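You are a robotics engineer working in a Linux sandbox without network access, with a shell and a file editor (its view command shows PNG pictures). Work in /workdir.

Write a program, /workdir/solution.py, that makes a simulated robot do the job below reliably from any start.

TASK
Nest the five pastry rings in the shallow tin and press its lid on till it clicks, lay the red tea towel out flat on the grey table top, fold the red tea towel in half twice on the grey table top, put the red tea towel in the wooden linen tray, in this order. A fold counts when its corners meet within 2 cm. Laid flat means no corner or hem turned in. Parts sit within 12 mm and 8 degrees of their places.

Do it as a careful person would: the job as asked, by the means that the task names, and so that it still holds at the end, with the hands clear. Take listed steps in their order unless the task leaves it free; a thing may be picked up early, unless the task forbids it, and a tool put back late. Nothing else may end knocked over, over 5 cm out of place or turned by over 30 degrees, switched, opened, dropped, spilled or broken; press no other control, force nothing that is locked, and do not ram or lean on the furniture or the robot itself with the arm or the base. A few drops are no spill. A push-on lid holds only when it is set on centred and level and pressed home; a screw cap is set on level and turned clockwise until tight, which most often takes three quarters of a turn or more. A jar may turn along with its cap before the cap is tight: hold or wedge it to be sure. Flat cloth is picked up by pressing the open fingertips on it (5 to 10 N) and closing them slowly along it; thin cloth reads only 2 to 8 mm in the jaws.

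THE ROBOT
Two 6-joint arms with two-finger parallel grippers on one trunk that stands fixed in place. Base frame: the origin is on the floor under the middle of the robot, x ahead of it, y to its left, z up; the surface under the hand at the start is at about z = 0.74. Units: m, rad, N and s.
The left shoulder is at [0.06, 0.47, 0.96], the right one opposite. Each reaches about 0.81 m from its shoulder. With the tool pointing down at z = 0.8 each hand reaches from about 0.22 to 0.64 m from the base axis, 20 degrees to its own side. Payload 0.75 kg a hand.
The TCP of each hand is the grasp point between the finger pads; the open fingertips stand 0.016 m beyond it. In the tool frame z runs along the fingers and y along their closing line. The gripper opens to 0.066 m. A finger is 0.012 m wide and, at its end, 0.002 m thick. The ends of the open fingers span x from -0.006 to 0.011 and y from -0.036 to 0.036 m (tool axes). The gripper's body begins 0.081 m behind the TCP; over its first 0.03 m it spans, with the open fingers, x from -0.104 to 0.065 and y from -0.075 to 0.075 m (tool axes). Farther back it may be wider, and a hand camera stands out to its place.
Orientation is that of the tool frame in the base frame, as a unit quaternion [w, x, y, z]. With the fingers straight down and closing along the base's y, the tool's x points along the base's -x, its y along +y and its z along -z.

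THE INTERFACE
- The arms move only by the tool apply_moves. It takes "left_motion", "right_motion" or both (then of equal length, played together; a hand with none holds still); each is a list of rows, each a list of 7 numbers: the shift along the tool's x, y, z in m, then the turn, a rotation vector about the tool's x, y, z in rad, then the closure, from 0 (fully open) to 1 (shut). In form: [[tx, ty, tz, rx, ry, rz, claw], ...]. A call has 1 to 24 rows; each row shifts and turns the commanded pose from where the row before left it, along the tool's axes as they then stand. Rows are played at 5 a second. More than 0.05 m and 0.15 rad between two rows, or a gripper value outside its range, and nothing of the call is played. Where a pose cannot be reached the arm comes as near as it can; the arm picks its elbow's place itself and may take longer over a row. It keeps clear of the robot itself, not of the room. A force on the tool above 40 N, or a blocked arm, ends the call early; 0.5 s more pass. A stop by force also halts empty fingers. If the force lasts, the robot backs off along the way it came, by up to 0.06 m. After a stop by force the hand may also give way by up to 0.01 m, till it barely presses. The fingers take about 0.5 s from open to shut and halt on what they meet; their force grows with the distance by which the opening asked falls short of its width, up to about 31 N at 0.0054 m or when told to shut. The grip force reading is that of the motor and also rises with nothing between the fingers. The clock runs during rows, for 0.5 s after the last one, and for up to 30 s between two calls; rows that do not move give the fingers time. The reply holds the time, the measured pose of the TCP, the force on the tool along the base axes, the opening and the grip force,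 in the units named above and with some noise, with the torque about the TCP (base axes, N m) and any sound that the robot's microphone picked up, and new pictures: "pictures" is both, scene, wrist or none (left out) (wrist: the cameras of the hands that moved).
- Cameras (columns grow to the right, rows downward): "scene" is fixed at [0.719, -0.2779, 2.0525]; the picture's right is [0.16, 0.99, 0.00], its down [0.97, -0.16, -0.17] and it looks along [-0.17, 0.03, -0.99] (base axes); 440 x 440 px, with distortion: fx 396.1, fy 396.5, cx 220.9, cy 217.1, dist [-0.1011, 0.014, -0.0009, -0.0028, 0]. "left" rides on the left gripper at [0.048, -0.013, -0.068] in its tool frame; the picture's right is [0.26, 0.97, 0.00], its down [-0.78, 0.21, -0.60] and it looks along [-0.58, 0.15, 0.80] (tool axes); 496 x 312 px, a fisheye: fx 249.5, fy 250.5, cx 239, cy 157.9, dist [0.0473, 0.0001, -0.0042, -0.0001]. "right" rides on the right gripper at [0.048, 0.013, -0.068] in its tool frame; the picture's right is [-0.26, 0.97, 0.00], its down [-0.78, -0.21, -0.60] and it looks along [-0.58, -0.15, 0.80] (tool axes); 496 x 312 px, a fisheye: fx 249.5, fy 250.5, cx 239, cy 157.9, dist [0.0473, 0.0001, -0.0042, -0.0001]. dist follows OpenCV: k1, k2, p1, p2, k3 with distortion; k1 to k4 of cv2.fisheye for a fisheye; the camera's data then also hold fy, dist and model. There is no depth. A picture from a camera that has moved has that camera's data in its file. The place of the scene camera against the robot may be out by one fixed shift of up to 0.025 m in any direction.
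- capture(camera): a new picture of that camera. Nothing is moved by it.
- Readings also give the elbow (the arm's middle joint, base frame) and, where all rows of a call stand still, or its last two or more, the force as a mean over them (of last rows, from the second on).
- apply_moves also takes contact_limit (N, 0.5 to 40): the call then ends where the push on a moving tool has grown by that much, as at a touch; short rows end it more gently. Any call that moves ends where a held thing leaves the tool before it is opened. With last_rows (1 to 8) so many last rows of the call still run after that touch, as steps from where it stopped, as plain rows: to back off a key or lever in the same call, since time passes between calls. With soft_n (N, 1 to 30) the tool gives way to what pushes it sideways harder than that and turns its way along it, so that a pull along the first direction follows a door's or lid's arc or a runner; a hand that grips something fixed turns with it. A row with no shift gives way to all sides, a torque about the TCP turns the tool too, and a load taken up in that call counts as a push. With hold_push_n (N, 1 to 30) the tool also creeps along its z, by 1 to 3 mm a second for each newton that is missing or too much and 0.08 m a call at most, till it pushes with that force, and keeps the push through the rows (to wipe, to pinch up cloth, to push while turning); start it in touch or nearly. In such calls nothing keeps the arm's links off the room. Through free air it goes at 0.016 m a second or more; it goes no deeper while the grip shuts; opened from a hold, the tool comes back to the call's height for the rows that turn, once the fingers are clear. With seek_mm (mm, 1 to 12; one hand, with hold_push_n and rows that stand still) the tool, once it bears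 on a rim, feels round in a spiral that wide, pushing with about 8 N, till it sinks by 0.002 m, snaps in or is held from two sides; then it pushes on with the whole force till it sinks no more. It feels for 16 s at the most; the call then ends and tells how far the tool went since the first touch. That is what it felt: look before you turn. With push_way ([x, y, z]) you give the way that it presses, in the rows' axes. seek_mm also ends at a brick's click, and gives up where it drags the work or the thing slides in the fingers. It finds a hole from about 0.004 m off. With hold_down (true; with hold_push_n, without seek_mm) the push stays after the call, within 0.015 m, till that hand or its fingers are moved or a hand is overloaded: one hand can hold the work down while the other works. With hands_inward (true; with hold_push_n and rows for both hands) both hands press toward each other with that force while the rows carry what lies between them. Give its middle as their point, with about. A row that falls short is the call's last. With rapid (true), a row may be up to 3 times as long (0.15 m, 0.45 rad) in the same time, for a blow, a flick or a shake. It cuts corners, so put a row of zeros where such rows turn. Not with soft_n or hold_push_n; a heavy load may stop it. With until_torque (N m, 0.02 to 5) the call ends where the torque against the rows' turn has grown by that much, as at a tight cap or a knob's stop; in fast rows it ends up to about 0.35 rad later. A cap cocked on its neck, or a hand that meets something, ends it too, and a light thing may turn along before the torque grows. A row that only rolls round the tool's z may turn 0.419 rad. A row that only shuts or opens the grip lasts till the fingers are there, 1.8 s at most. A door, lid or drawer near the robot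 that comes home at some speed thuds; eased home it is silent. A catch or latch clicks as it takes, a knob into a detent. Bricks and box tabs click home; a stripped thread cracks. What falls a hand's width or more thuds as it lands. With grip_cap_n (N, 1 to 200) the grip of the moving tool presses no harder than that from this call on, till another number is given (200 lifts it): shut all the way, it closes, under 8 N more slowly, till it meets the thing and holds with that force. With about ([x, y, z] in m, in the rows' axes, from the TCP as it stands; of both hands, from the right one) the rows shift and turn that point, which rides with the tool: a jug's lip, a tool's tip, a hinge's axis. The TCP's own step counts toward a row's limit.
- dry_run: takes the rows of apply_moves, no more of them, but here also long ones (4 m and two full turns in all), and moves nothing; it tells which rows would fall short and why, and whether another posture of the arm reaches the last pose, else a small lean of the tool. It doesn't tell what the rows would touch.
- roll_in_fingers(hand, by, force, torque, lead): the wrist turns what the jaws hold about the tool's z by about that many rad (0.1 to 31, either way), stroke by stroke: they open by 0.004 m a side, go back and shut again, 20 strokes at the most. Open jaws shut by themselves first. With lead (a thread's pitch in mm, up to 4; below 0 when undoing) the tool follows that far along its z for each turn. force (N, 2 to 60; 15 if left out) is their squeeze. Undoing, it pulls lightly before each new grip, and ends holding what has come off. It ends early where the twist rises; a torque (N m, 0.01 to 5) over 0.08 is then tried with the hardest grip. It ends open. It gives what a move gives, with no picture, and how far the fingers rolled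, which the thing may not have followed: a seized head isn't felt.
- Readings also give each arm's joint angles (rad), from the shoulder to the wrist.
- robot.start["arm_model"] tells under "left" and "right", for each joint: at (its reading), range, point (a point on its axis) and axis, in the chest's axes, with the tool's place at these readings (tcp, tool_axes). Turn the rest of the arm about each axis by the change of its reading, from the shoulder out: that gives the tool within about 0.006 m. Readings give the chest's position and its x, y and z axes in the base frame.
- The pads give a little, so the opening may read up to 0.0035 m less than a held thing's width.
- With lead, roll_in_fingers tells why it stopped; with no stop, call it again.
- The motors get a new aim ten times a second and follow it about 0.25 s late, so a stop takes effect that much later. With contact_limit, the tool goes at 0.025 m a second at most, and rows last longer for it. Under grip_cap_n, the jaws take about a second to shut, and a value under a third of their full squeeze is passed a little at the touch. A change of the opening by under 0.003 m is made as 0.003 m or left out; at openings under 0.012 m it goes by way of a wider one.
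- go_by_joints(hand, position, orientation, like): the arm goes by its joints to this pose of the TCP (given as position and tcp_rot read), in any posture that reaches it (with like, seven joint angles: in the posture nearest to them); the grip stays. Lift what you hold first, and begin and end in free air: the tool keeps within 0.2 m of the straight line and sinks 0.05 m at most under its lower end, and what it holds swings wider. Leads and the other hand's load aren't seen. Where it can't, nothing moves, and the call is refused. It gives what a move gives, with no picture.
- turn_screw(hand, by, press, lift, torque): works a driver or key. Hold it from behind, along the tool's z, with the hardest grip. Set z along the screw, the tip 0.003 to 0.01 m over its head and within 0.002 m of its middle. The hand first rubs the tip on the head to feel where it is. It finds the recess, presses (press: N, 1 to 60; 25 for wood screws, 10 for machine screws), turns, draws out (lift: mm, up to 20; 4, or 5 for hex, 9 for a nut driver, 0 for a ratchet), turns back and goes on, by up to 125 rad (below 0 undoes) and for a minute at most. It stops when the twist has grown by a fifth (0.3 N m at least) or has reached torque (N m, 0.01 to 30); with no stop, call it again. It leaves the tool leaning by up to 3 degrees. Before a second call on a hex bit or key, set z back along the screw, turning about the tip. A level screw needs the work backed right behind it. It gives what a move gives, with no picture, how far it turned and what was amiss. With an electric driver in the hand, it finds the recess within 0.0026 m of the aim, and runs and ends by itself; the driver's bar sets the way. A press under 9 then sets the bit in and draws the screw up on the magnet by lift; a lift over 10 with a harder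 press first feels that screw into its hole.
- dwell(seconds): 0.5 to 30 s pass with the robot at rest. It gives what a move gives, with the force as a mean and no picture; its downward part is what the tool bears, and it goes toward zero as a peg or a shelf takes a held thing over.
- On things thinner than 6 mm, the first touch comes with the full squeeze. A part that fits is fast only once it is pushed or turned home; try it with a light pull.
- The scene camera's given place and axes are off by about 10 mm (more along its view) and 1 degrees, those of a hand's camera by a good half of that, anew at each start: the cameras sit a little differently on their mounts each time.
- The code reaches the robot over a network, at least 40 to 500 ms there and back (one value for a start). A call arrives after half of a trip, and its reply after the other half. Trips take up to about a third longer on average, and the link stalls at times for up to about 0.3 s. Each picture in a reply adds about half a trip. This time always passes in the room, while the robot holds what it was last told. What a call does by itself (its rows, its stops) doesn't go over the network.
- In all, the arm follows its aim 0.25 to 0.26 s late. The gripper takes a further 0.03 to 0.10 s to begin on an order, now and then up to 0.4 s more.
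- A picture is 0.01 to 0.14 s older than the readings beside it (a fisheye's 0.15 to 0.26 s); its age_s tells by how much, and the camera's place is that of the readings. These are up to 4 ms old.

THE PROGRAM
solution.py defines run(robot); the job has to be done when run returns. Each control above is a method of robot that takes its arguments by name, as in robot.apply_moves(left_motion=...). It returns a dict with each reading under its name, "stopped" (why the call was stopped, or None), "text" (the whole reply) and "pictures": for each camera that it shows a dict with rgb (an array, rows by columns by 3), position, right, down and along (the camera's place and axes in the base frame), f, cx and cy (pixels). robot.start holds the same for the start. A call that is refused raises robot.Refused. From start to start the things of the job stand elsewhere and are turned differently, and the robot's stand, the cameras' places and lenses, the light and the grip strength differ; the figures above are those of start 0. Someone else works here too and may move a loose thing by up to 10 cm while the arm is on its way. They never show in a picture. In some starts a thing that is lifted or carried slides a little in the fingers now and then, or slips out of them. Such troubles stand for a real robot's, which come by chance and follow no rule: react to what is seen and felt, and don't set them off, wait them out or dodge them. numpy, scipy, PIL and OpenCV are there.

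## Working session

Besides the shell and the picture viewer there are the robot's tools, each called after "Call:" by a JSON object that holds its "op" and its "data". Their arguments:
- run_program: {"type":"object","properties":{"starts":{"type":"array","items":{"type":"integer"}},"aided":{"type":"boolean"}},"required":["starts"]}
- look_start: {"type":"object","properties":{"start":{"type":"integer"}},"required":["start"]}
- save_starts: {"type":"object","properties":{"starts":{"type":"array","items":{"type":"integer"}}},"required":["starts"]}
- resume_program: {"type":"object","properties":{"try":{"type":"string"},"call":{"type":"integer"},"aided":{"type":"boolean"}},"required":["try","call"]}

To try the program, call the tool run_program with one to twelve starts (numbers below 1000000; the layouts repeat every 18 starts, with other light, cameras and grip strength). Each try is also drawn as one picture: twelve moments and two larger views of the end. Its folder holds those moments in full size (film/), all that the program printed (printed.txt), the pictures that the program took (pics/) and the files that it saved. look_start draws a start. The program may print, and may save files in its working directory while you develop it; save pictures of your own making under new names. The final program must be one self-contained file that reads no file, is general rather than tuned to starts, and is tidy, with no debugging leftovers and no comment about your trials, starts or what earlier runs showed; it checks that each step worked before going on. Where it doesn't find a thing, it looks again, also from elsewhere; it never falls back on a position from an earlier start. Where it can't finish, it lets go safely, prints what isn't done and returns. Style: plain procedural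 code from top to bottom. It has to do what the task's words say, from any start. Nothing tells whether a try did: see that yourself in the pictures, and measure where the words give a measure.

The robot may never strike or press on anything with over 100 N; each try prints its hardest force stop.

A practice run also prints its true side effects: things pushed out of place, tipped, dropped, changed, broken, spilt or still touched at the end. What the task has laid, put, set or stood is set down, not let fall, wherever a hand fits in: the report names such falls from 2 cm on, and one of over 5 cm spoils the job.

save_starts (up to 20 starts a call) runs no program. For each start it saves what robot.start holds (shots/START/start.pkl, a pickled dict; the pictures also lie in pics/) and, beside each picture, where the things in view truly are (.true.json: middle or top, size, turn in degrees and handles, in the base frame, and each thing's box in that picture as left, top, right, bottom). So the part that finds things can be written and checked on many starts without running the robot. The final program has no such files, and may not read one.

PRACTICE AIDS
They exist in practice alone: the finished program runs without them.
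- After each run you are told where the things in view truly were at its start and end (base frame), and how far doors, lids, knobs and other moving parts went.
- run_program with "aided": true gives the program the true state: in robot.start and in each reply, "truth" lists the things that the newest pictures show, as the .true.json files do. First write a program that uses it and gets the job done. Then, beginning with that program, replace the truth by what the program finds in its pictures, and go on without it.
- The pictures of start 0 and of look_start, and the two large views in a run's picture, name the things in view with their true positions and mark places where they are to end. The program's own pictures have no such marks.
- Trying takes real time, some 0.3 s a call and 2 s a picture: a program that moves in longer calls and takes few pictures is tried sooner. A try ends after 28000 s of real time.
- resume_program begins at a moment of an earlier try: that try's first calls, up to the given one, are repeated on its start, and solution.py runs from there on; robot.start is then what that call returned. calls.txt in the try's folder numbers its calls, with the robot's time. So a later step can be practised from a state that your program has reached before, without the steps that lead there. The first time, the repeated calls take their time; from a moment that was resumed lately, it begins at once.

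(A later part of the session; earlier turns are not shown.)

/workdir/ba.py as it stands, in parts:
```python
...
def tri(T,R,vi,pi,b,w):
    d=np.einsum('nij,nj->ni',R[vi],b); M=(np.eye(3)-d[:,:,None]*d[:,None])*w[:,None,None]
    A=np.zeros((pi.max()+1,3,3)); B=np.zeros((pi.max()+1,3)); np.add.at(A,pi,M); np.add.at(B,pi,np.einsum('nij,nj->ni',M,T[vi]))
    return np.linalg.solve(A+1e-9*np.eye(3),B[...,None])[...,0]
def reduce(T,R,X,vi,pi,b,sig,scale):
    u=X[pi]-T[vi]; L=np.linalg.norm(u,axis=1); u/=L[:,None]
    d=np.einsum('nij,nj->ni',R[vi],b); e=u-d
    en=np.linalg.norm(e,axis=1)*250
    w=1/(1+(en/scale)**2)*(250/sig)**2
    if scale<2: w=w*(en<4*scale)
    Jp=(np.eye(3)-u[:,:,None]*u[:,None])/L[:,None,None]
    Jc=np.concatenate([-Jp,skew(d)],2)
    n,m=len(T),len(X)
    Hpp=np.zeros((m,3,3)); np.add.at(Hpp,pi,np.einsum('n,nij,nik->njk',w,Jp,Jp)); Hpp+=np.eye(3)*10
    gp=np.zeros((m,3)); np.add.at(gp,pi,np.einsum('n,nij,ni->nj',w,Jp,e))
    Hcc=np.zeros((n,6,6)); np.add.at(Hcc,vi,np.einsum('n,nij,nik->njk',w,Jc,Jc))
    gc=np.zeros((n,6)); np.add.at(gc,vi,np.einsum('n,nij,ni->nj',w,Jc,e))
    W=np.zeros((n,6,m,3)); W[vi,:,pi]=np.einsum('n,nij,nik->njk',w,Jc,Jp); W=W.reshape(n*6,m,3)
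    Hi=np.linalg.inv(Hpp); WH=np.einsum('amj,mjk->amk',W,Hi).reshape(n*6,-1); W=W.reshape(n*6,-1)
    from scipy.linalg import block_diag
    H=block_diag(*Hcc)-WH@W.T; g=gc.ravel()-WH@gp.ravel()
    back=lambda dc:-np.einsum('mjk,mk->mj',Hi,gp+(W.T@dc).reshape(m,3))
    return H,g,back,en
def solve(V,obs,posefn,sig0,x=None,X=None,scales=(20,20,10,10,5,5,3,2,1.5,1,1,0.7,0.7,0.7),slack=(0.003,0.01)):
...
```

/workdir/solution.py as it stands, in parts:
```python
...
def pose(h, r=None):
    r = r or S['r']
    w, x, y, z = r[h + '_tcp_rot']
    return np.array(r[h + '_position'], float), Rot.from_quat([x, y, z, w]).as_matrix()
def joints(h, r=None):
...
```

```bash
cd /workdir; mkdir -p src; cat > src/10_base.py <<'E'
"""Nest the pastry rings in the tin, press its lid on, then spread, fold and put away the tea towel."""
import cv2
import numpy as np
from scipy import ndimage, sparse
from scipy.linalg import block_diag
from scipy.optimize import least_squares
from scipy.sparse.csgraph import connected_components
from scipy.spatial.transform import Rotation

HANDS = ('left', 'right')
SIDE = {'left': 1.0, 'right': -1.0}
UP = np.array([0.0, 0.0, 1.0])
JAW = 0.066                 # widest opening
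TIP = 0.016                 # fingertips beyond the TCP
UPPER_ARM = np.array([0.05955, 0.0, 0.3])
FOREARM = 0.3
WRIST = 0.1998
JOINT_LOW = np.array([-2.9, -1.7, 0.25, -2.9, 0.25, -2.9])
JOINT_HIGH = np.array([2.9, 1.195, 3.0, 2.9, 2.15, 2.9])
MID_POSTURE = np.array([0.7, 0.4, 1.4, 0.0, 1.4, 0.7])

S = {}                      # what is known about the robot and the table right now


class Trouble(Exception):
    """A step could not be done."""


# ---------------------------------------------------------------- geometry

def unit(v):
    v = np.asarray(v, float)
    return v / np.maximum(np.linalg.norm(v, axis=-1, keepdims=True), 1e-12)


def norm(v):
    return np.linalg.norm(v, axis=-1)


def rot(v):
    return cv2.Rodrigues(np.asarray(v, float))[0]


def rotvec(R):
    return Rotation.from_matrix(R).as_rotvec()


def rot_z(a):
    c, s = np.cos(a), np.sin(a)
    return np.array([[c, -s, 0], [s, c, 0], [0, 0, 1.0]])


def rot_y(a):
    c, s = np.cos(a), np.sin(a)
    return np.array([[c, 0, s], [0, 1.0, 0], [-s, 0, c]])


def swing(a, b):
    """The smallest turn that takes direction a to direction b."""
    axis = np.cross(a, b)
    return rot(unit(axis) * np.arctan2(norm(axis), np.dot(a, b)))


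def degrees_between(a, b):
    return np.degrees(np.arccos(np.clip(unit(a) @ unit(b), -1, 1)))


def heading(v):
    return np.degrees(np.arctan2(v[1], v[0]))


def level(degrees):
    """The level direction with this heading."""
    return np.array([np.cos(np.radians(degrees)), np.sin(np.radians(degrees)), 0.0])


def at_height(p, z):
    return np.array([p[0], p[1], z])


def hand_axes(yaw=0.0, tilt=0.0, roll=0.0):
    """Fingers down and camera facing heading yaw; tilt swings the fingertips forward (degrees)."""
    return rot_z(np.radians(yaw)) @ rot_y(-np.radians(tilt)) @ rot([np.radians(roll), 0, 0]) @ np.diag([-1.0, 1.0, -1.0])


# ---------------------------------------------------------------- arm model

def shoulder(h):
    return np.array([0.06, 0.47 * SIDE[h], 0.96])


def forward(h, q):
    """Tool pose of the ideal arm at joint angles q."""
    s = -SIDE[h]
    upper = rot_z(s * q[0]) @ rot_y(q[1])
    fore = upper @ rot_y(q[2])
    R = fore @ rot_z(s * q[3]) @ rot_y(q[4]) @ rot_z(s * q[5])
    return shoulder(h) + upper @ UPPER_ARM + FOREARM * fore[:, 2] + WRIST * R[:, 2], R


def inverse(h, p, R):
    """Joint angles of the ideal arm, elbow up; the arm is stretched toward a pose that is too far."""
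    s = -SIDE[h]
    w = p - WRIST * R[:, 2] - shoulder(h)
    turn = np.arctan2(w[1], w[0])
    length, crook = norm(UPPER_ARM), np.arctan2(UPPER_ARM[0], UPPER_ARM[2])
    bend = np.arccos(np.clip((w @ w - length ** 2 - FOREARM ** 2) / (2 * length * FOREARM), -1, 1))
    lean = np.arctan2(np.hypot(w[0], w[1]), w[2]) - np.arctan2(FOREARM * np.sin(bend), length + FOREARM * np.cos(bend))
    M = (rot_z(turn) @ rot_y(lean + bend)).T @ R
    return np.array([s * turn, lean - crook, bend + crook, s * np.arctan2(M[1, 2], M[0, 2]),
                     np.arccos(np.clip(M[2, 2], -1, 1)), s * np.arctan2(M[2, 1], -M[2, 0])])


def true_tool(h, q, errors):
    """Tool pose at read joint angles q. errors: joint zeros, camera mount, arm base, joint gains (6 each)."""
    p, R = forward(h, q + errors[:6] + errors[18:24] * (q - MID_POSTURE))
    B = rot(errors[15:18])
    return shoulder(h) + errors[12:15] + B @ (p - shoulder(h)), B @ R


def true_camera(h, q, errors):
    p, R = true_tool(h, q, errors)
    place, axes = S['mount'][h]
    return p + R @ (place + errors[6:9]), R @ rot(errors[9:12]) @ axes


def joints_for(h, p, R):
    """The joint readings at which the tool truly has this pose."""
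    e = S['errors'][h]
    B = rot(e[15:18])
    q = inverse(h, shoulder(h) + B.T @ (p - shoulder(h) - e[12:15]), B.T @ R)
    return (q - e[:6] + e[18:24] * MID_POSTURE) / (1 + e[18:24])


def slack(h, p, R):
    """How far the joints stay from their ends at this pose (rad); below 0 it is out of reach."""
    q = joints_for(h, p, R)
    return min(np.min(q - JOINT_LOW), np.min(JOINT_HIGH - q))


def read_pose(h):
    w, x, y, z = S['reading'][h + '_tcp_rot']
    return np.array(S['reading'][h + '_position'], float), Rotation.from_quat([x, y, z, w]).as_matrix()


def read_joints(h):
    return inverse(h, *read_pose(h))


def tool(h):
    """Where the tool truly is."""
    return true_tool(h, read_joints(h), S['errors'][h])


def gap(h):
    return S['reading'][h + '_finger_gap']
E
cat > src/20_motion.py <<'E'


# ---------------------------------------------------------------- moving

def call(control, **arguments):
    reply = getattr(S['robot'], control)(**arguments)
    S['reading'] = {**S['reading'], **reply}
    return reply


def play(paths, claws=None, pictures=None, **options):
    """Send the hands through lists of commanded poses, one pose a row. Returns the last reply."""
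    count = len(next(iter(paths.values())))
    for first in range(0, count, 24):
        motions = {}
        for h, poses in paths.items():
            rows = []
            for k in range(first, min(first + 24, count)):
                (p0, R0), (p, R) = S['command'][h], poses[k]
                if claws and h in claws:
                    S['claw'][h] = float(np.clip(claws[h][k], 0, 1))
                rows.append([float(v) for v in (*(R0.T @ (p - p0)), *rotvec(R0.T @ R), S['claw'][h])])
                S['command'][h] = (p, R)
            motions[h + '_motion'] = rows
        if pictures and first + 24 >= count:
            options['pictures'] = pictures
        reply = call('apply_moves', **motions, **options)
        if reply['stopped']:
            print('stopped:', reply['stopped'])
            for h in paths:
                S['command'][h] = read_pose(h)
            break
    return reply


def between(a, b, t):
    return a[0] + t * (b[0] - a[0]), a[1] @ rot(t * rotvec(a[1].T @ b[1]))


def eased(routes, speed, spin=0.6):
    """Rows along routes of commanded poses, with a soft start and end so that the arm does not overshoot."""
    cost = np.max([[max(norm(b[0] - a[0]) / speed, norm(rotvec(a[1].T @ b[1])) / spin, 1e-6)
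                    for a, b in zip(route, route[1:])] for route in routes.values()], axis=0)
    marks = np.r_[0, np.cumsum(cost)] / 0.2
    for count in range(1, 400):
        k = np.arange(count)
        pace = np.minimum(1.0, np.minimum((k + 1) / 2.5, ((count - k) / 4.0) ** 1.5))
        if pace.sum() >= marks[-1]:
            break
    places = np.interp(np.cumsum(pace) / pace.sum() * marks[-1], marks, np.arange(len(marks)))
    index = np.minimum(places.astype(int), len(cost) - 1)
    return {h: [between(route[i], route[i + 1], t - i) for i, t in zip(index, places)] for h, route in routes.items()}


def friction_lead(h, q, ways):
    """How far the command must lie beyond q for the joints to get there, moving these ways (-1 to 1)."""
    load = 1.0 + 2.6 * np.sin(q[1]) + 1.0 * np.sin(q[1] + q[2])
    rising = np.array([-0.006, -0.008 * load, -0.008, -0.006, -0.007, -0.006])
    sinking = np.array([0.006, 0.007, 0.012, 0.006, 0.007, 0.006])
    share = (np.clip(ways, -1, 1) + 1) / 2
    learned = S['lead'][h]
    return (1 - share) * (rising + learned[0]) + share * (sinking + learned[1])


def travel(ways, speed=0.22, claws=None, rest=0, **options):
    """Take the hands through lists of true poses (of equal length)."""
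    routes, ends = {}, {}
    for h, poses in ways.items():
        before, last = read_joints(h), tool(h)
        routes[h] = [S['command'][h]]
        for pose in poses:
            q = joints_for(h, *pose)
            share = min(1.0, 0.03 / max(norm(pose[0] - last[0]), 0.2 * norm(rotvec(last[1].T @ pose[1])), 1e-6))
            near = before if share == 1.0 else joints_for(h, *between(pose, last, share))
            way = np.clip((q - near) / 0.002, -1, 1)
            routes[h].append(forward(h, q + friction_lead(h, q, way)))
            before, last = q, pose
        ends[h] = (q, way)
    paths = {h: path + path[-1:] * rest for h, path in eased(routes, speed).items()}
    count = len(next(iter(paths.values())))
    reply = play(paths, {h: [c] * count for h, c in (claws or {}).items()}, **options)
    S['last aim'] = ends
    return reply


def move(h, p, R, claw=None, **options):
    return travel({h: [(np.asarray(p, float), R)]}, claws=None if claw is None else {h: claw}, **options)


def claw_for(width):
    return 1 - min(width, JAW) / JAW


def jaws(widths, rows=3, **options):
    """Open or shut the fingers gradually while the hands stay."""
    claws = {h: list(np.linspace(S['claw'][h], claw_for(w), rows + 1)[1:]) + [claw_for(w)] for h, w in widths.items()}
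    return play({h: [S['command'][h]] * (rows + 1) for h in widths}, claws, **options)


def begin(robot):
    S.update(robot=robot, reading=dict(robot.start))
    S['command'] = {h: read_pose(h) for h in HANDS}
    S['claw'] = {h: claw_for(gap(h)) for h in HANDS}
    S['errors'] = {h: np.zeros(24) for h in HANDS}
    S['lead'] = {h: np.zeros((2, 6)) for h in HANDS}
E
cat > src/30_camera.py <<'E'


# ---------------------------------------------------------------- hand cameras

def camera_axes(picture):
    return Rotation.from_matrix(np.array([picture['right'], picture['down'], picture['along']], float).T).as_matrix()


def bearings(view, uv):
    """Directions, in the camera's axes, of pixels of a fisheye picture."""
    k = view['dist']
    x, y = (uv[..., 0] - view['cx']) / view['f'], (uv[..., 1] - view['cy']) / view['fy']
    r = np.maximum(np.hypot(x, y), 1e-9)
    angle = r
    for _ in range(5):
        a = angle * angle
        angle = r / (1 + a * (k[0] + a * (k[1] + a * (k[2] + a * k[3]))))
    return np.stack([np.sin(angle) * x / r, np.sin(angle) * y / r, np.cos(angle)], -1)


def project(view, points):
    """Pixels of points given in the base frame."""
    k = view['dist']
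    c = (points - view['place']) @ view['axes']
    r = np.maximum(np.hypot(c[..., 0], c[..., 1]), 1e-9)
    angle = np.minimum(np.arctan2(r, c[..., 2]), 1.6)
    a = angle * angle
    scale = angle * (1 + a * (k[0] + a * (k[1] + a * (k[2] + a * k[3])))) / r
    return np.stack([view['f'] * scale * c[..., 0] + view['cx'], view['fy'] * scale * c[..., 1] + view['cy']], -1)


def on_plane(view, uv, z):
    """Where the rays of these pixels meet the level plane at height z."""
    d = bearings(view, np.asarray(uv, float)) @ view['axes'].T
    return view['place'] + d * ((z - view['place'][2]) / np.minimum(d[..., 2], -1e-3))[..., None]


def sample(image, uv, outside=0):
    """Values of an image at pixels, interpolated."""
    flat = np.asarray(uv, np.float32).reshape(-1, 2)
    padded = np.resize(flat, ((len(flat) + 511) // 512, 512, 2))
    values = cv2.remap(image, padded, None, cv2.INTER_LINEAR, borderValue=(outside,) * 3)
    return values.reshape(-1, *image.shape[2:])[:len(flat)].reshape(uv.shape[:-1] + image.shape[2:])


def place_view(view):
    """Put a picture where its camera truly was."""
    h = view['hand']
    place, axes = S['mount'][h]
    R = camera_axes(view) @ axes.T
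    view['q'] = inverse(h, view['position'] - R @ place, R)
    view['place'], view['axes'] = true_camera(h, view['q'], S['errors'][h])
    view['tool'] = true_tool(h, view['q'], S['errors'][h])
    return view


def raw_view(h, reply):
    if h not in reply.get('pictures', {}):
        reply = call('capture', camera=h)
    return dict(reply['pictures'][h], hand=h, read=read_pose(h), gap=gap(h))
E
cat > src/40_calib.py <<'E'


# ---------------------------------------------------------------- finding the arms' errors

SURVEY = {   # x, y, z, yaw, tilt, roll: varied views of the table in front of each arm
    'left': [(0.30, 0.36, 1.08, -15, 20, -30), (0.25, 0.26, 1.06, -60, 30, 10), (0.28, 0.14, 0.97, -65, 30, 30),
             (0.33, 0.13, 0.96, -60, 20, -15), (0.40, 0.12, 0.98, -80, -25, 10), (0.49, 0.12, 1.06, -35, 15, -5),
             (0.45, 0.13, 1.06, 40, -30, -25), (0.30, 0.13, 0.99, 35, -10, -30), (0.28, 0.14, 0.94, -5, 25, 30),
             (0.30, 0.20, 1.02, 0, -20, 0), (0.42, 0.24, 0.99, -10, -25, 0)],
    'right': [(0.26, -0.48, 1.10, 10, 10, 30), (0.27, -0.38, 1.10, 85, 0, -30), (0.47, -0.39, 1.03, 55, 30, -30),
              (0.52, -0.24, 1.06, 55, -5, -20), (0.49, -0.22, 0.95, 85, -35, -30), (0.39, -0.18, 1.01, 65, 5, 25),
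              (0.26, -0.22, 0.93, 50, 15, -30), (0.32, -0.20, 1.01, -45, -15, 30), (0.28, -0.37, 0.94, 25, 25, 25),
              (0.34, -0.42, 1.08, 0, -20, 0), (0.38, -0.20, 1.04, 0, -20, 0)]}
ERROR_SPREAD = np.r_[[0.03] * 6, [0.006] * 3, [0.01] * 3, [0.002] * 3, [0.003] * 3, [0.004] * 6]


def feature_tracks(views):
    """Features seen in three or more pictures: picture, point, bearing and size of each sighting."""
    sift = cv2.SIFT_create(contrastThreshold=0.02)
    found = []
    for view in views:
        grey = cv2.normalize(view['rgb'][:, :, 1], None, 0, 230, cv2.NORM_MINMAX)
        free = cv2.erode(1 - S['fingers'][view['hand']], np.ones((11, 11), np.uint8))
        points, codes = sift.detectAndCompute(grey, free)
        if codes is None:
            points, codes = [], np.zeros((0, 128), np.float32)
        uv = np.array([p.pt for p in points]).reshape(-1, 2) - 0.25
        found.append((bearings(view, uv), np.array([p.size for p in points]),
                      np.sqrt(codes / codes.sum(1, keepdims=True))))
    first = np.cumsum([0] + [len(f[0]) for f in found])
    links = [np.zeros((0, 2), int)]
    for i, (rays_a, _, codes_a) in enumerate(found):
        for j, (rays_b, _, codes_b) in enumerate(found[:i]):
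            if min(len(rays_a), len(rays_b)) < 12:
                continue
            distance = np.sqrt(np.maximum(2 - 2 * codes_a @ codes_b.T, 0))
            a, b = np.arange(len(rays_a)), distance.argmin(1)
            best = np.partition(distance, 1, axis=1)
            across = unit(np.cross(rays_a @ views[i]['axes'].T, views[j]['place'] - views[i]['place']))
            good = ((best[:, 0] < 0.78 * best[:, 1]) & (distance.argmin(0)[b] == a)
                    & (np.abs((across * (rays_b[b] @ views[j]['axes'].T)).sum(1)) < 0.22))
            a, b = a[good], b[good]
            if len(a) < 12:
                continue
            _, fits = cv2.findEssentialMat(rays_a[a, :2] / rays_a[a, 2:], rays_b[b, :2] / rays_b[b, 2:],
                                           np.eye(3), cv2.RANSAC, 0.999, 0.005)
            if fits is not None and fits.sum() >= 12:
                links.append(np.c_[first[i] + a, first[j] + b][fits.ravel() > 0])
    links = np.concatenate(links)
    graph = sparse.coo_matrix((np.ones(len(links)), tuple(links.T)), shape=(first[-1], first[-1]))
    count, point = connected_components(graph, directed=False)
    picture = np.repeat(np.arange(len(views)), np.diff(first))
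    pair = point * len(views) + picture
    keep = np.bincount(pair)[pair] == 1
    keep &= np.bincount(point[keep], minlength=count)[point] >= 3
    return (picture[keep], np.unique(point[keep], return_inverse=True)[1],
            np.concatenate([f[0] for f in found])[keep], np.concatenate([f[1] for f in found])[keep])


def summed(index, values, count):
    total = np.zeros((count,) + values.shape[1:])
    np.add.at(total, index, values)
    return total


def adjust(views, picture, point, ray, size):
    """Bundle adjustment of both arms' errors, a little play in each picture, and the features' places."""
    n, m = len(views), point.max() + 1
    spread = np.r_[ERROR_SPREAD, ERROR_SPREAD, np.tile([0.0006] * 3 + [0.002] * 3, n)]
    x = np.zeros(len(spread))
    slope = np.c_[np.zeros((6 * n, 48)), np.eye(6 * n)]
    X = None
    for scale in (30, 20, 20, 10, 10, 5, 5, 3, 2, 1.5, 1, 1, 0.7, 0.7):
        places, axes = np.zeros((n, 3)), np.zeros((n, 3, 3))
        for i, view in enumerate(views):
            first = 24 * HANDS.index(view['hand'])
            errors, give = x[first:first + 24], x[48 + 6 * i:54 + 6 * i]
            p, R = true_camera(view['hand'], view['q'], errors)
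            places[i], axes[i] = p + give[:3], rot(give[3:]) @ R
            for k in range(24 if scale in (30, 5) else 0):
                p1, R1 = true_camera(view['hand'], view['q'], errors + 1e-4 * np.eye(24)[k])
                slope[6 * i:6 * i + 6, first + k] = np.r_[p1 - p, rotvec(R1 @ R.T)] / 1e-4
        seen = np.einsum('nij,nj->ni', axes[picture], ray)
        if X is None:
            M = np.eye(3) - seen[:, :, None] * seen[:, None]
            X = np.linalg.solve(summed(point, M, m) + 1e-9 * np.eye(3),
                                summed(point, M @ places[picture][:, :, None], m))[:, :, 0]
        reach = X[point] - places[picture]
        u = unit(reach)
        miss = u - seen
        pixels = norm(miss) * views[0]['f']
        weight = (views[0]['f'] / (0.3 + 0.03 * size + 0.3 * scale)) ** 2 / (1 + (pixels / scale) ** 2)
        weight = (weight * (pixels < 4 * scale))[:, None, None]
        by_point = (np.eye(3) - u[:, :, None] * u[:, None]) / norm(reach)[:, None, None]
        by_camera = np.concatenate([-by_point, np.cross(np.eye(3), seen[:, None])], 2)
        point_t, camera_t = weight * by_point, weight * by_camera.transpose(0, 2, 1)
        point_inverse = np.linalg.inv(summed(point, point_t @ by_point, m) + 10 * np.eye(3))
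        point_pull = summed(point, point_t @ miss[:, :, None], m).ravel()
        coupling = np.zeros((n, 6, m, 3))
        coupling[picture, :, point] = camera_t @ by_point
        reduced = np.einsum('amj,mjk->amk', coupling.reshape(6 * n, m, 3), point_inverse).reshape(6 * n, -1)
        coupling = coupling.reshape(6 * n, -1)
        H = block_diag(*summed(picture, camera_t @ by_camera, n)) - reduced @ coupling.T
        g = summed(picture, camera_t @ miss[:, :, None], n).ravel() - reduced @ point_pull
        step = -np.linalg.solve(slope.T @ H @ slope + np.diag(spread ** -2.0), slope.T @ g + x / spread ** 2)
        x += step
        X -= (point_inverse @ (point_pull + coupling.T @ (slope @ step)).reshape(m, 3, 1))[:, :, 0]
    return x, X, pixels


def calibrate(views):
    """Work out from the survey's pictures where the tools and cameras truly are. True if they agree."""
    S['mount'], S['fingers'] = {}, {}
    for h in HANDS:
        own = [v for v in views if v['hand'] == h]
        S['mount'][h] = (np.mean([v['read'][1].T @ (v['position'] - v['read'][0]) for v in own], 0),
                         Rotation.from_matrix([v['read'][1].T @ camera_axes(v) for v in own]).mean().as_matrix())
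        brightest = np.percentile([v['rgb'].max(2) for v in own], 85, axis=0)
        S['fingers'][h] = (brightest < 0.4 * np.percentile(brightest, 85)).astype(np.uint8)
    picture, point, ray, size = feature_tracks([place_view(v) for v in views])
    if len(picture) < 300:
        return False
    x, _, pixels = adjust(views, picture, point, ray, size)
    S['errors'] = {'left': x[:24], 'right': x[24:48]}
    for view in views:
        place_view(view)
    well_tied = np.bincount(picture[pixels < 1.5], minlength=len(views)) > 20
    return all(sum(ok for ok, v in zip(well_tied, views) if v['hand'] == h) >= 6 for h in HANDS)


def survey():
    """Look at the table from many poses with both hands, and calibrate on these pictures."""
    views = []
    for lift in (0.0, 0.03):
        for k in range(len(SURVEY['left'])):
            poses = {h: [(np.array(SURVEY[h][k][:3]) + lift * UP, hand_axes(*SURVEY[h][k][3:]))] for h in HANDS}
            reply = travel(poses, claws={h: 0.0 for h in HANDS}, rest=2, pictures='wrist')
            views += [raw_view(h, reply) for h in HANDS]
        if calibrate(views):
            return views
    raise Trouble('the hand cameras could not be calibrated')
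E
cat > exp/dev.py <<'E'


# ---- development harness
import pickle, time, os
np.set_printoptions(precision=4, suppress=True, linewidth=200)
LOG = []
_call = call
def call(control, **arguments):
    reply = _call(control, **arguments)
    if control != 'capture':
        S['n'] = S.get('n', 0) + 1
    LOG.append(dict(control=control, n=S.get('n', 0), r={k: v for k, v in reply.items() if k != 'text'}, cmd=dict(S['command']), claw=dict(S['claw']), tag=S.get('tag', '')))
    return reply
def save(name='state'):
    pickle.dump({k: v for k, v in S.items() if k != 'robot'}, open(name + '.pkl', 'wb'))
    print('saved', name, 'at call', S.get('n'), 'clock', S['reading']['clock'])
def savelog():
    pickle.dump(LOG, open('log.pkl', 'wb'))
def restore(robot, path):
    S.update(pickle.load(open(path, 'rb')))
    S['robot'] = robot
    S['reading'] = {**S['reading'], **robot.start}
def show(h, p=None, tag=''):
    P, R = tool(h)
    r = S['reading']
    print(tag, h, r['clock'], 'at', P, '' if p is None else 'err %s' % np.round((P - p) * 1000, 1), 'F', r[h + '_contact_force'], 'gap', gap(h), r[h + '_grip_force'])
def truth():
    r = call('capture', camera='scene')
    return {t['name']: t for t in r['truth']}
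E
cat > build.sh <<'E'
#!/bin/bash
# build.sh [exp main]  -> solution.py
cd /workdir
if [ -n "$1" ]; then cat $(ls src/[0-8]*.py) exp/dev.py "$@" > solution.py; else cat src/*.py > solution.py; fi
cat $(ls src/[0-8]*.py) exp/dev.py > lib.py
python3 -m py_compile solution.py
E
chmod +x build.sh
cat > exp/e4.py <<'E'
def run(robot):
    begin(robot)
    T = {t['name']: t for t in robot.start['truth']}
    t = time.time()
    S['views'] = survey()
    print('survey', time.time() - t, S['errors'])
    save('cal')
    move('right', [0.3, -0.4, 1.05], hand_axes())
    h = 'left'
    S['close'] = []
    for name, zs in (('shallow tin', 0.79), ('red pastry ring', 0.81), ('purple pastry ring', 0.81), ('deep tin lid', 0.835)):
        c = np.array(T[name]['centre'])
        az = heading(c - shoulder(h))
        far = norm((c - shoulder(h))[:2]) > 0.58
        for dx, dz, tilt in ((0, 0.06, 15), (0, 0, 15), (-0.04, 0, 35)) if far else ((0, 0.06, 0), (0.01, 0, -10), (-0.02, 0, 35)):
            p = at_height(c, zs + dz) + dx * level(az)
            S['tag'] = name
            reply = move(h, p, hand_axes(az, tilt), rest=1, pictures='wrist')
            show(h, p, name)
            S['close'].append((name, place_view(raw_view(h, reply))))
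        move(h, p + 0.06 * UP, hand_axes(az, tilt))
    S['tag'] = 'small'
    rng = np.random.default_rng(0)
    for c in ([0.3, 0.3, 0.85], [0.4, 0.2, 0.85], [0.5, 0.12, 0.85]):
        move(h, c, hand_axes(-40, 0))
        for k in range(8):
            p = c + rng.normal(size=3) * (0.012 if k < 4 else 0.003)
            move(h, p, hand_axes(-40, 0), speed=0.08)
            show(h, p)
    S['T'] = T
    save(); savelog()
E
./build.sh exp/e4.py
```

```text
(no output)
```

Call:
{"op": "run_program", "data": {"starts": [2,7,12], "aided": true}}

```text
start 2: the program ran to its end; ended at 120 s after 55 calls; force stops 0; side effects: none; picture: runs/007_start2/film.png
truly, at the start (base frame, m): shallow tin middle [0.259, 0.143, 0.759], turned 101.0 degrees; purple pastry ring middle [0.431, 0.161, 0.767], turned -24.0 degrees; blue pastry ring middle [0.413, 0.212, 0.767], turned 146.0 degrees; green pastry ring middle [0.266, 0.226, 0.767], turned 68.0 degrees; yellow pastry ring middle [0.345, 0.186, 0.767], turned -91.0 degrees; red pastry ring middle [0.366, 0.052, 0.767], turned 147.0 degrees; deep tin lid middle [0.546, 0.066, 0.773], turned -76.0 degrees; red tea towel middle [0.387, -0.171, 0.757], its own corners [[0.265, -0.097, 0.77], [0.3, -0.291, 0.741], [0.528, -0.259, 0.755], [0.511, -0.104, 0.741]], 25% lying open; grey table top top [0.548, -0.173, 0.74], turned -90.0 degrees; linen tray top [0.385, -0.451, 0.746], turned -92.0 degrees; wooden linen tray middle [0.385, -0.451, 0.757], turned -92.0 degrees; pastry board middle [0.339, 0.131, 0.746], turned -91.0 degrees; wooden coaster middle [0.554, 0.122, 0.744], turned -100.0 degrees
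truly, at the end (base frame, m): shallow tin middle [0.259, 0.143, 0.759], turned 101.0 degrees; purple pastry ring middle [0.431, 0.161, 0.767], turned -24.0 degrees; blue pastry ring middle [0.413, 0.212, 0.767], turned 146.0 degrees; green pastry ring middle [0.266, 0.226, 0.767], turned 68.0 degrees; yellow pastry ring middle [0.345, 0.186, 0.767], turned -91.0 degrees; red pastry ring middle [0.366, 0.052, 0.767], turned 147.0 degrees; deep tin lid middle [0.546, 0.066, 0.773], turned -76.0 degrees; red tea towel middle [0.387, -0.171, 0.757], its own corners [[0.265, -0.097, 0.77], [0.3, -0.291, 0.741], [0.528, -0.259, 0.755], [0.511, -0.104, 0.741]], 25% lying open; linen tray top [0.385, -0.451, 0.746], turned -92.0 degrees; wooden coaster middle [0.554, 0.122, 0.744], turned -100.0 degrees; pastry board middle [0.339, 0.131, 0.746], turned -91.0 degrees; blue washing tub middle [0.568, 0.342, 0.772], turned -90.0 degrees; wooden linen tray middle [0.385, -0.451, 0.757], turned -92.0 degrees; candle leaflet middle [0.837, 0.057, 0.873], turned -90.0 degrees
3 0.8252] err [-15.8   4.3  -9.8] F [5.3, -6.2, -1.9] gap 0.066 0.1
deep tin lid left 79.7 at [0.499  0.0982 0.8233] err [-16.2   6.6 -11.7] F [8.1, -9.2, -4.0] gap 0.066 0.1
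 left 84.9 at [0.2858 0.3086 0.873 ] err [-15.7  10.2  15.3] F [-3.0, 1.4, -1.0] gap 0.066 0.0
 left 85.9 at [0.2866 0.3081 0.8701] err [-14.6  14.5  15.7] F [-3.2, 4.1, 1.0] gap 0.066 0.1
 left 87.5 at [0.3006 0.3205 0.8612] err [-15.    9.1  19.6] F [-1.7, -0.3, 2.2] gap 0.066 0.0
 left 89.4 at [0.2729 0.2987 0.8698] err [-12.    6.1  19.3] F [6.1, -4.6, -2.1] gap 0.066 0.0
 left 90.8 at [0.279  0.308  0.8659] err [-14.    8.7  19.7] F [-0.8, -0.8, 2.1] gap 0.066 0.0
 left 92.0 at [0.2806 0.31   0.8639] err [-17.2  11.6  14.8] F [-5.3, 4.2, 0.1] gap 0.066 0.0
 left 93.0 at [0.2842 0.3142 0.8647] err [-17.1  11.   15. ] F [-5.0, 1.9, -0.9] gap 0.066 0.1
 left 94.2 at [0.2918 0.3084 0.8682] err [-12.3  10.4  17.2] F [-3.5, 4.9, 0.3] gap 0.066 0.1
 left 97.5 at [0.3969 0.2078 0.8448] err [-14.    6.7   3.7] F [-7.4, 5.3, 1.9] gap 0.066 0.0
 left 99.1 at [0.3766 0.1996 0.8582] err [-12.3   5.1   5.5] F [7.3, -6.5, -3.6] gap 0.066 0.1
 left 100.3 at [0.3749 0.2031 0.8549] err [-13.    5.6   6.8] F [6.3, -6.7, -2.5] gap 0.066 0.1
 left 101.7 at [0.3938 0.2068 0.8577] err [-12.6   4.2   3.4] F [-6.9, 5.3, 0.9] gap 0.066 0.0
 left 103.0 at [0.3885 0.2073 0.8586] err [-9.6  7.7  6.2] F [7.3, -6.4, -2.7] gap 0.066 0.0
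 left 104.2 at [0.3878 0.2075 0.8535] err [-16.7  11.2  -1. ] F [-7.0, 5.5, -0.1] gap 0.066 0.0
 left 105.5 at [0.3918 0.2075 0.8567] err [-12.2   5.1   5.9] F [7.3, -7.1, -2.2] gap 0.066 0.0
 left 106.5 at [0.3887 0.2105 0.862 ] err [-10.4   6.1   6.1] F [7.2, -6.8, -2.4] gap 0.066 0.0
 left 110.2 at [0.512  0.133  0.8673] err [-9.6 -2.8 13. ] F [-9.4, 7.2, 0.3] gap 0.066 0.0
 left 112.1 at [0.4724 0.1227 0.8508] err [-13.1   2.8  -7.1] F [13.5, -12.7, -1.6] gap 0.066 0.2
 left 113.3 at [0.4704 0.1267 0.8499] err [-14.1   2.   -5.2] F [11.5, -12.7, -1.9] gap 0.066 0.0
 left 115.1 at [0.4925 0.113  0.8299] err [-15.9   7.2 -12.2] F [-14.9, 12.2, 0.0] gap 0.066 0.1
 left 116.8 at [0.4856 0.1193 0.8489] err [-13.1   2.8  -6.3] F [14.9, -13.3, -1.5] gap 0.066 0.0
 left 117.8 at [0.4835 0.1233 0.8432] err [-15.1   2.3  -6. ] F [14.4, -13.7, -1.9] gap 0.066 0.1
 left 118.8 at [0.4902 0.1277 0.8497] err [-14.6   3.7  -2.2] F [-6.7, 5.2, -2.9] gap 0.066 0.0
 left 120.0 at [0.4838 0.1282 0.8464] err [-9.6  8.  -5.6] F [14.1, -12.2, -1.4] gap 0.066 0.0
saved state at call 55 clock 120.0

start 7: the program ran to its end; ended at 143 s after 55 calls; force stops 0; side effects: none; picture: runs/007_start7/film.png
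truly, at the start (base frame, m): shallow tin middle [0.401, 0.094, 0.759], turned -3.0 degrees; purple pastry ring middle [0.465, 0.269, 0.767], turned 14.0 degrees; blue pastry ring middle [0.29, 0.167, 0.767], turned -96.0 degrees; green pastry ring middle [0.25, 0.262, 0.767], turned -18.0 degrees; yellow pastry ring middle [0.323, 0.269, 0.767], turned -131.0 degrees; red pastry ring middle [0.487, 0.156, 0.767], turned 73.0 degrees; deep tin lid middle [0.595, 0.187, 0.775], turned 37.0 degrees; red tea towel middle [0.437, -0.121, 0.757], its own corners [[0.315, -0.047, 0.77], [0.35, -0.241, 0.741], [0.578, -0.209, 0.755], [0.561, -0.054, 0.741]], 25% lying open; grey table top top [0.598, -0.123, 0.74], turned -90.0 degrees; linen tray top [0.422, -0.475, 0.746], turned -81.0 degrees; pastry board middle [0.378, 0.187, 0.746], turned -90.0 degrees; wooden coaster middle [0.614, 0.172, 0.744], turned -68.0 degrees; wooden linen tray middle [0.422, -0.475, 0.757], turned -81.0 degrees; blue washing tub middle [0.632, 0.391, 0.772], turned -90.0 degrees
truly, at the end (base frame, m): shallow tin middle [0.399, 0.096, 0.759], turned -1.0 degrees; purple pastry ring middle [0.465, 0.269, 0.767], turned 14.0 degrees; blue pastry ring middle [0.29, 0.167, 0.767], turned -96.0 degrees; green pastry ring middle [0.25, 0.262, 0.767], turned -18.0 degrees; yellow pastry ring middle [0.323, 0.269, 0.767], turned -130.0 degrees; red pastry ring middle [0.485, 0.157, 0.767], turned 72.0 degrees; deep tin lid middle [0.595, 0.187, 0.775], turned 37.0 degrees; red tea towel middle [0.437, -0.121, 0.757], its own corners [[0.315, -0.047, 0.77], [0.35, -0.241, 0.741], [0.578, -0.209, 0.755], [0.561, -0.054, 0.741]], 25% lying open; grey table top top [0.598, -0.123, 0.74],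 turned -90.0 degrees; linen tray top [0.422, -0.475, 0.746], turned -81.0 degrees; wooden coaster middle [0.614, 0.172, 0.744], turned -68.0 degrees; pastry board middle [0.378, 0.187, 0.746], turned -90.0 degrees; blue washing tub middle [0.632, 0.391, 0.772], turned -90.0 degrees; wooden linen tray middle [0.422, -0.475, 0.757], turned -81.0 degrees; candle leaflet middle [0.887, 0.107, 0.873], turned -90.0 degrees; red letter candle middle [0.743, 0.243, 0.544], turned -90.0 degrees
1
deep tin lid left 90.4 at [0.5933 0.1876 0.8326] err [-1.7  0.6 -2.4] F [-1.0, -0.2, 3.0] gap 0.0661 0.1
deep tin lid left 92.8 at [0.558  0.206  0.8362] err [-1.6  0.3  1.2] F [9.3, -4.2, -4.4] gap 0.0661 0.1
 left 99.3 at [0.3012 0.2987 0.8597] err [-0.3  0.3  2. ] F [-1.3, -0.4, -5.3] gap 0.0661 0.1
 left 101.0 at [0.3008 0.2903 0.8557] err [-0.4 -3.3  1.4] F [-1.7, 4.0, 1.4] gap 0.0661 0.0
 left 102.8 at [0.314  0.3118 0.8419] err [-1.7  0.4  0.3] F [0.3, -1.5, 3.4] gap 0.0661 0.1
 left 105.0 at [0.2818 0.2936 0.8517] err [-3.   1.1  1.2] F [5.9, -3.3, -3.0] gap 0.0661 0.1
 left 106.7 at [0.2926 0.2971 0.8474] err [-0.4 -2.2  1.2] F [-5.5, 2.9, 1.2] gap 0.0661 0.0
 left 108.0 at [0.2963 0.2976 0.8499] err [-1.5 -0.7  0.9] F [-5.4, 2.1, 0.5] gap 0.0661 0.0
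 left 109.4 at [0.3015 0.3021 0.8505] err [ 0.3 -1.1  0.9] F [-4.8, 1.4, 1.5] gap 0.0661 0.1
 left 110.7 at [0.3029 0.2976 0.8518] err [-1.2 -0.4  0.7] F [-4.6, 4.9, 0.2] gap 0.0661 0.1
 left 114.5 at [0.411  0.1996 0.8424] err [ 0.1 -1.5  1.3] F [-6.7, 5.1, 1.9] gap 0.0661 0.1
 left 116.4 at [0.3855 0.195  0.8549] err [-3.4  0.5  2.3] F [8.3, -5.0, -3.7] gap 0.0661 0.0
 left 118.1 at [0.3853 0.1986 0.8456] err [-2.6  1.1 -2.5] F [-2.0, 1.9, 2.0] gap 0.0661 0.1
 left 120.0 at [0.4056 0.2034 0.8555] err [-0.9  0.8  1.3] F [-7.5, 4.5, 1.0] gap 0.0661 0.1
 left 121.7 at [0.3961 0.1979 0.8541] err [-1.9 -1.7  1.7] F [8.2, -5.5, -2.5] gap 0.0661 0.0
 left 123.2 at [0.4035 0.1975 0.8552] err [-1.   1.3  0.7] F [-6.6, 5.3, 0.8] gap 0.0661 0.1
 left 124.5 at [0.4016 0.2017 0.8506] err [-2.4 -0.7 -0.2] F [6.6, -7.1, -1.9] gap 0.0661 0.1
 left 126.0 at [0.397  0.2067 0.8576] err [-2.1  2.4  1.8] F [6.7, -6.4, -2.9] gap 0.0661 0.1
 left 130.0 at [0.5207 0.1362 0.8543] err [-0.9  0.4  0. ] F [-13.5, 10.1, -0.8] gap 0.0661 0.1
 left 132.3 at [0.4835 0.1183 0.8601] err [-2.  -1.7  2.2] F [13.6, -11.7, -1.7] gap 0.0661 0.1
 left 133.8 at [0.4853 0.1256 0.8574] err [0.7 0.9 2.3] F [13.2, -11.4, -1.8] gap 0.0661 0.1
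 left 135.9 at [0.5071 0.1065 0.8425] err [-1.3  0.7  0.4] F [-13.3, 11.5, 1.0] gap 0.0661 0.0
 left 137.8 at [0.4981 0.1149 0.858 ] err [-0.5 -1.6  2.7] F [14.4, -12.5, -1.8] gap 0.0661 0.1
 left 139.3 at [0.4995 0.1214 0.8528] err [1.  0.4 3.6] F [14.2, -12.8, -2.3] gap 0.0661 0.1
 left 141.0 at [0.5031 0.1236 0.8522] err [-1.7 -0.4  0.3] F [-12.6, 10.2, 0.0] gap 0.0661 0.0
 left 142.7 at [0.493  0.1189 0.8549] err [-0.4 -1.2  2.9] F [12.1, -9.7, -2.0] gap 0.0661 0.0
saved state at call 55 clock 142.7

start 12: the program ran to its end; ended at 117 s after 55 calls; force stops 0; side effects: none; picture: runs/007_start12/film.png
truly, at the start (base frame, m): shallow tin middle [0.381, 0.109, 0.759], turned 143.0 degrees; purple pastry ring middle [0.295, 0.259, 0.767], turned -95.0 degrees; blue pastry ring middle [0.294, 0.105, 0.767], turned 61.0 degrees; green pastry ring middle [0.239, 0.279, 0.763], turned -2.0 degrees; yellow pastry ring middle [0.378, 0.242, 0.767], turned 103.0 degrees; red pastry ring middle [0.262, 0.198, 0.767], turned 162.0 degrees; deep tin lid middle [0.567, 0.167, 0.775], turned -17.0 degrees; red tea towel middle [0.437, -0.121, 0.757], its own corners [[0.315, -0.047, 0.77], [0.35, -0.241, 0.741], [0.578, -0.209, 0.755], [0.561, -0.054, 0.741]], 25% lying open; grey table top top [0.598, -0.123, 0.74], turned -90.0 degrees; linen tray top [0.424, -0.471, 0.746], turned -84.0 degrees; pastry board middle [0.357, 0.174, 0.746], turned -94.0 degrees; wooden coaster middle [0.59, 0.167, 0.744], turned -114.0 degrees
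truly, at the end (base frame, m): shallow tin middle [0.426, 0.149, 0.759], turned 142.0 degrees; purple pastry ring middle [0.295, 0.259, 0.767], turned -95.0 degrees; blue pastry ring middle [0.294, 0.105, 0.767], turned 61.0 degrees; green pastry ring middle [0.239, 0.279, 0.763], turned -2.0 degrees; yellow pastry ring middle [0.378, 0.242, 0.767], turned 103.0 degrees; red pastry ring middle [0.262, 0.198, 0.767], turned 162.0 degrees; deep tin lid middle [0.567, 0.167, 0.775], turned -17.0 degrees; red tea towel middle [0.437, -0.121, 0.757], its own corners [[0.315, -0.047, 0.77], [0.35, -0.241, 0.741], [0.578, -0.209, 0.755], [0.561, -0.054, 0.741]], 25% lying open; grey table top top [0.598, -0.123, 0.74], turned -90.0 degrees; linen tray top [0.424, -0.471, 0.746], turned -84.0 degrees; wooden coaster middle [0.59, 0.167, 0.744], turned -114.0 degrees; pastry board middle [0.357, 0.174, 0.746], turned -94.0 degrees; blue washing tub middle [0.605, 0.388, 0.772], turned -92.0 degrees; wooden linen tray middle [0.424, -0.471, 0.757], turned -84.0 degrees; candle leaflet middle [0.887, 0.107, 0.873], turned -90.0 degrees
-31.5] F [15.5, -10.4, -2.1] gap 0.0659 0.0
deep tin lid left 79.8 at [0.5384 0.1768 0.8092] err [  5.7 -10.7 -25.8] F [8.5, -5.6, -4.2] gap 0.0659 0.1
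 left 84.7 at [0.3064 0.2889 0.8575] err [ 4.9 -9.5 -0.2] F [-1.1, 1.7, -4.2] gap 0.0659 0.0
 left 85.7 at [0.3072 0.2852 0.8581] err [ 5.9 -8.4  3.8] F [-2.4, 3.5, -1.8] gap 0.0659 0.0
 left 87.3 at [0.3233 0.2984 0.8505] err [  7.7 -13.    8.9] F [-1.7, -0.5, 2.0] gap 0.0659 0.1
 left 89.0 at [0.2933 0.279  0.8548] err [  8.5 -13.5   4.3] F [6.3, -3.2, -3.7] gap 0.0659 0.0
 left 90.4 at [0.3016 0.287  0.8545] err [  8.6 -12.4   8.2] F [-0.1, -1.7, 1.5] gap 0.0659 0.0
 left 91.4 at [0.3032 0.2872 0.8545] err [  5.3 -11.2   5.4] F [-6.1, 3.3, 0.3] gap 0.0659 0.1
 left 92.3 at [0.3065 0.2913 0.8548] err [  5.2 -11.8   5.2] F [-3.2, 1.6, 1.0] gap 0.0659 0.2
 left 93.3 at [0.3106 0.2883 0.8558] err [ 6.5 -9.7  4.7] F [-6.1, 5.1, 1.2] gap 0.0659 0.1
 left 96.4 at [0.4158 0.1906 0.8348] err [  5.  -10.6  -6.3] F [-7.5, 6.3, 1.3] gap 0.0659 0.1
 left 98.0 at [0.397  0.1813 0.8397] err [  8.1 -13.2 -13. ] F [8.0, -6.7, -3.5] gap 0.0659 0.1
 left 99.2 at [0.3965 0.1851 0.8362] err [  8.6 -12.4 -11.9] F [7.3, -7.6, -1.7] gap 0.0659 0.0
 left 100.5 at [0.4129 0.1908 0.848 ] err [  6.4 -11.8  -6.3] F [-8.1, 6.4, 0.4] gap 0.0659 0.1
 left 101.7 at [0.4056 0.1854 0.8439] err [  7.6 -14.2  -8.4] F [5.9, -4.1, 0.2] gap 0.0659 0.1
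 left 102.9 at [0.4103 0.1842 0.8481] err [  5.8 -12.   -6.5] F [-7.8, 5.7, 0.3] gap 0.0659 0.1
 left 103.9 at [0.4125 0.1884 0.8444] err [  8.5 -14.   -6.4] F [4.7, -4.8, 1.3] gap 0.0659 0.1
 left 104.8 at [0.4076 0.1922 0.843 ] err [  8.6 -12.1 -12.9] F [8.2, -8.3, -2.9] gap 0.0659 0.1
 left 107.9 at [0.5213 0.1142 0.8385] err [ -0.3 -21.6 -15.8] F [-1.4, -1.0, 5.2] gap 0.0659 0.0
 left 109.7 at [0.4815 0.0993 0.822 ] err [ -4.  -20.6 -35.8] F [17.6, -14.7, -2.9] gap 0.0659 0.0
 left 110.8 at [0.4819 0.1062 0.8204] err [ -2.6 -18.6 -34.8] F [15.5, -13.3, -2.6] gap 0.0659 0.1
 left 112.2 at [0.5056 0.0878 0.8484] err [ -2.8 -18.    6.3] F [-20.4, 17.3, 11.4] gap 0.0659 0.0
 left 113.5 at [0.4919 0.1023 0.8234] err [ -6.8 -14.2 -31.8] F [16.9, -15.0, -2.7] gap 0.0659 0.0
 left 114.5 at [0.4884 0.1085 0.8162] err [-10.1 -12.5 -33. ] F [16.1, -14.1, -2.1] gap 0.0659 0.0
 left 115.5 at [0.4955 0.1115 0.8288] err [ -9.2 -12.5 -23.1] F [-13.2, 9.6, -1.2] gap 0.0659 0.0
 left 116.7 at [0.4871 0.1106 0.8208] err [ -6.3  -9.5 -31.2] F [16.2, -13.9, -2.2] gap 0.0659 0.1
saved state at call 55 clock 116.7
```

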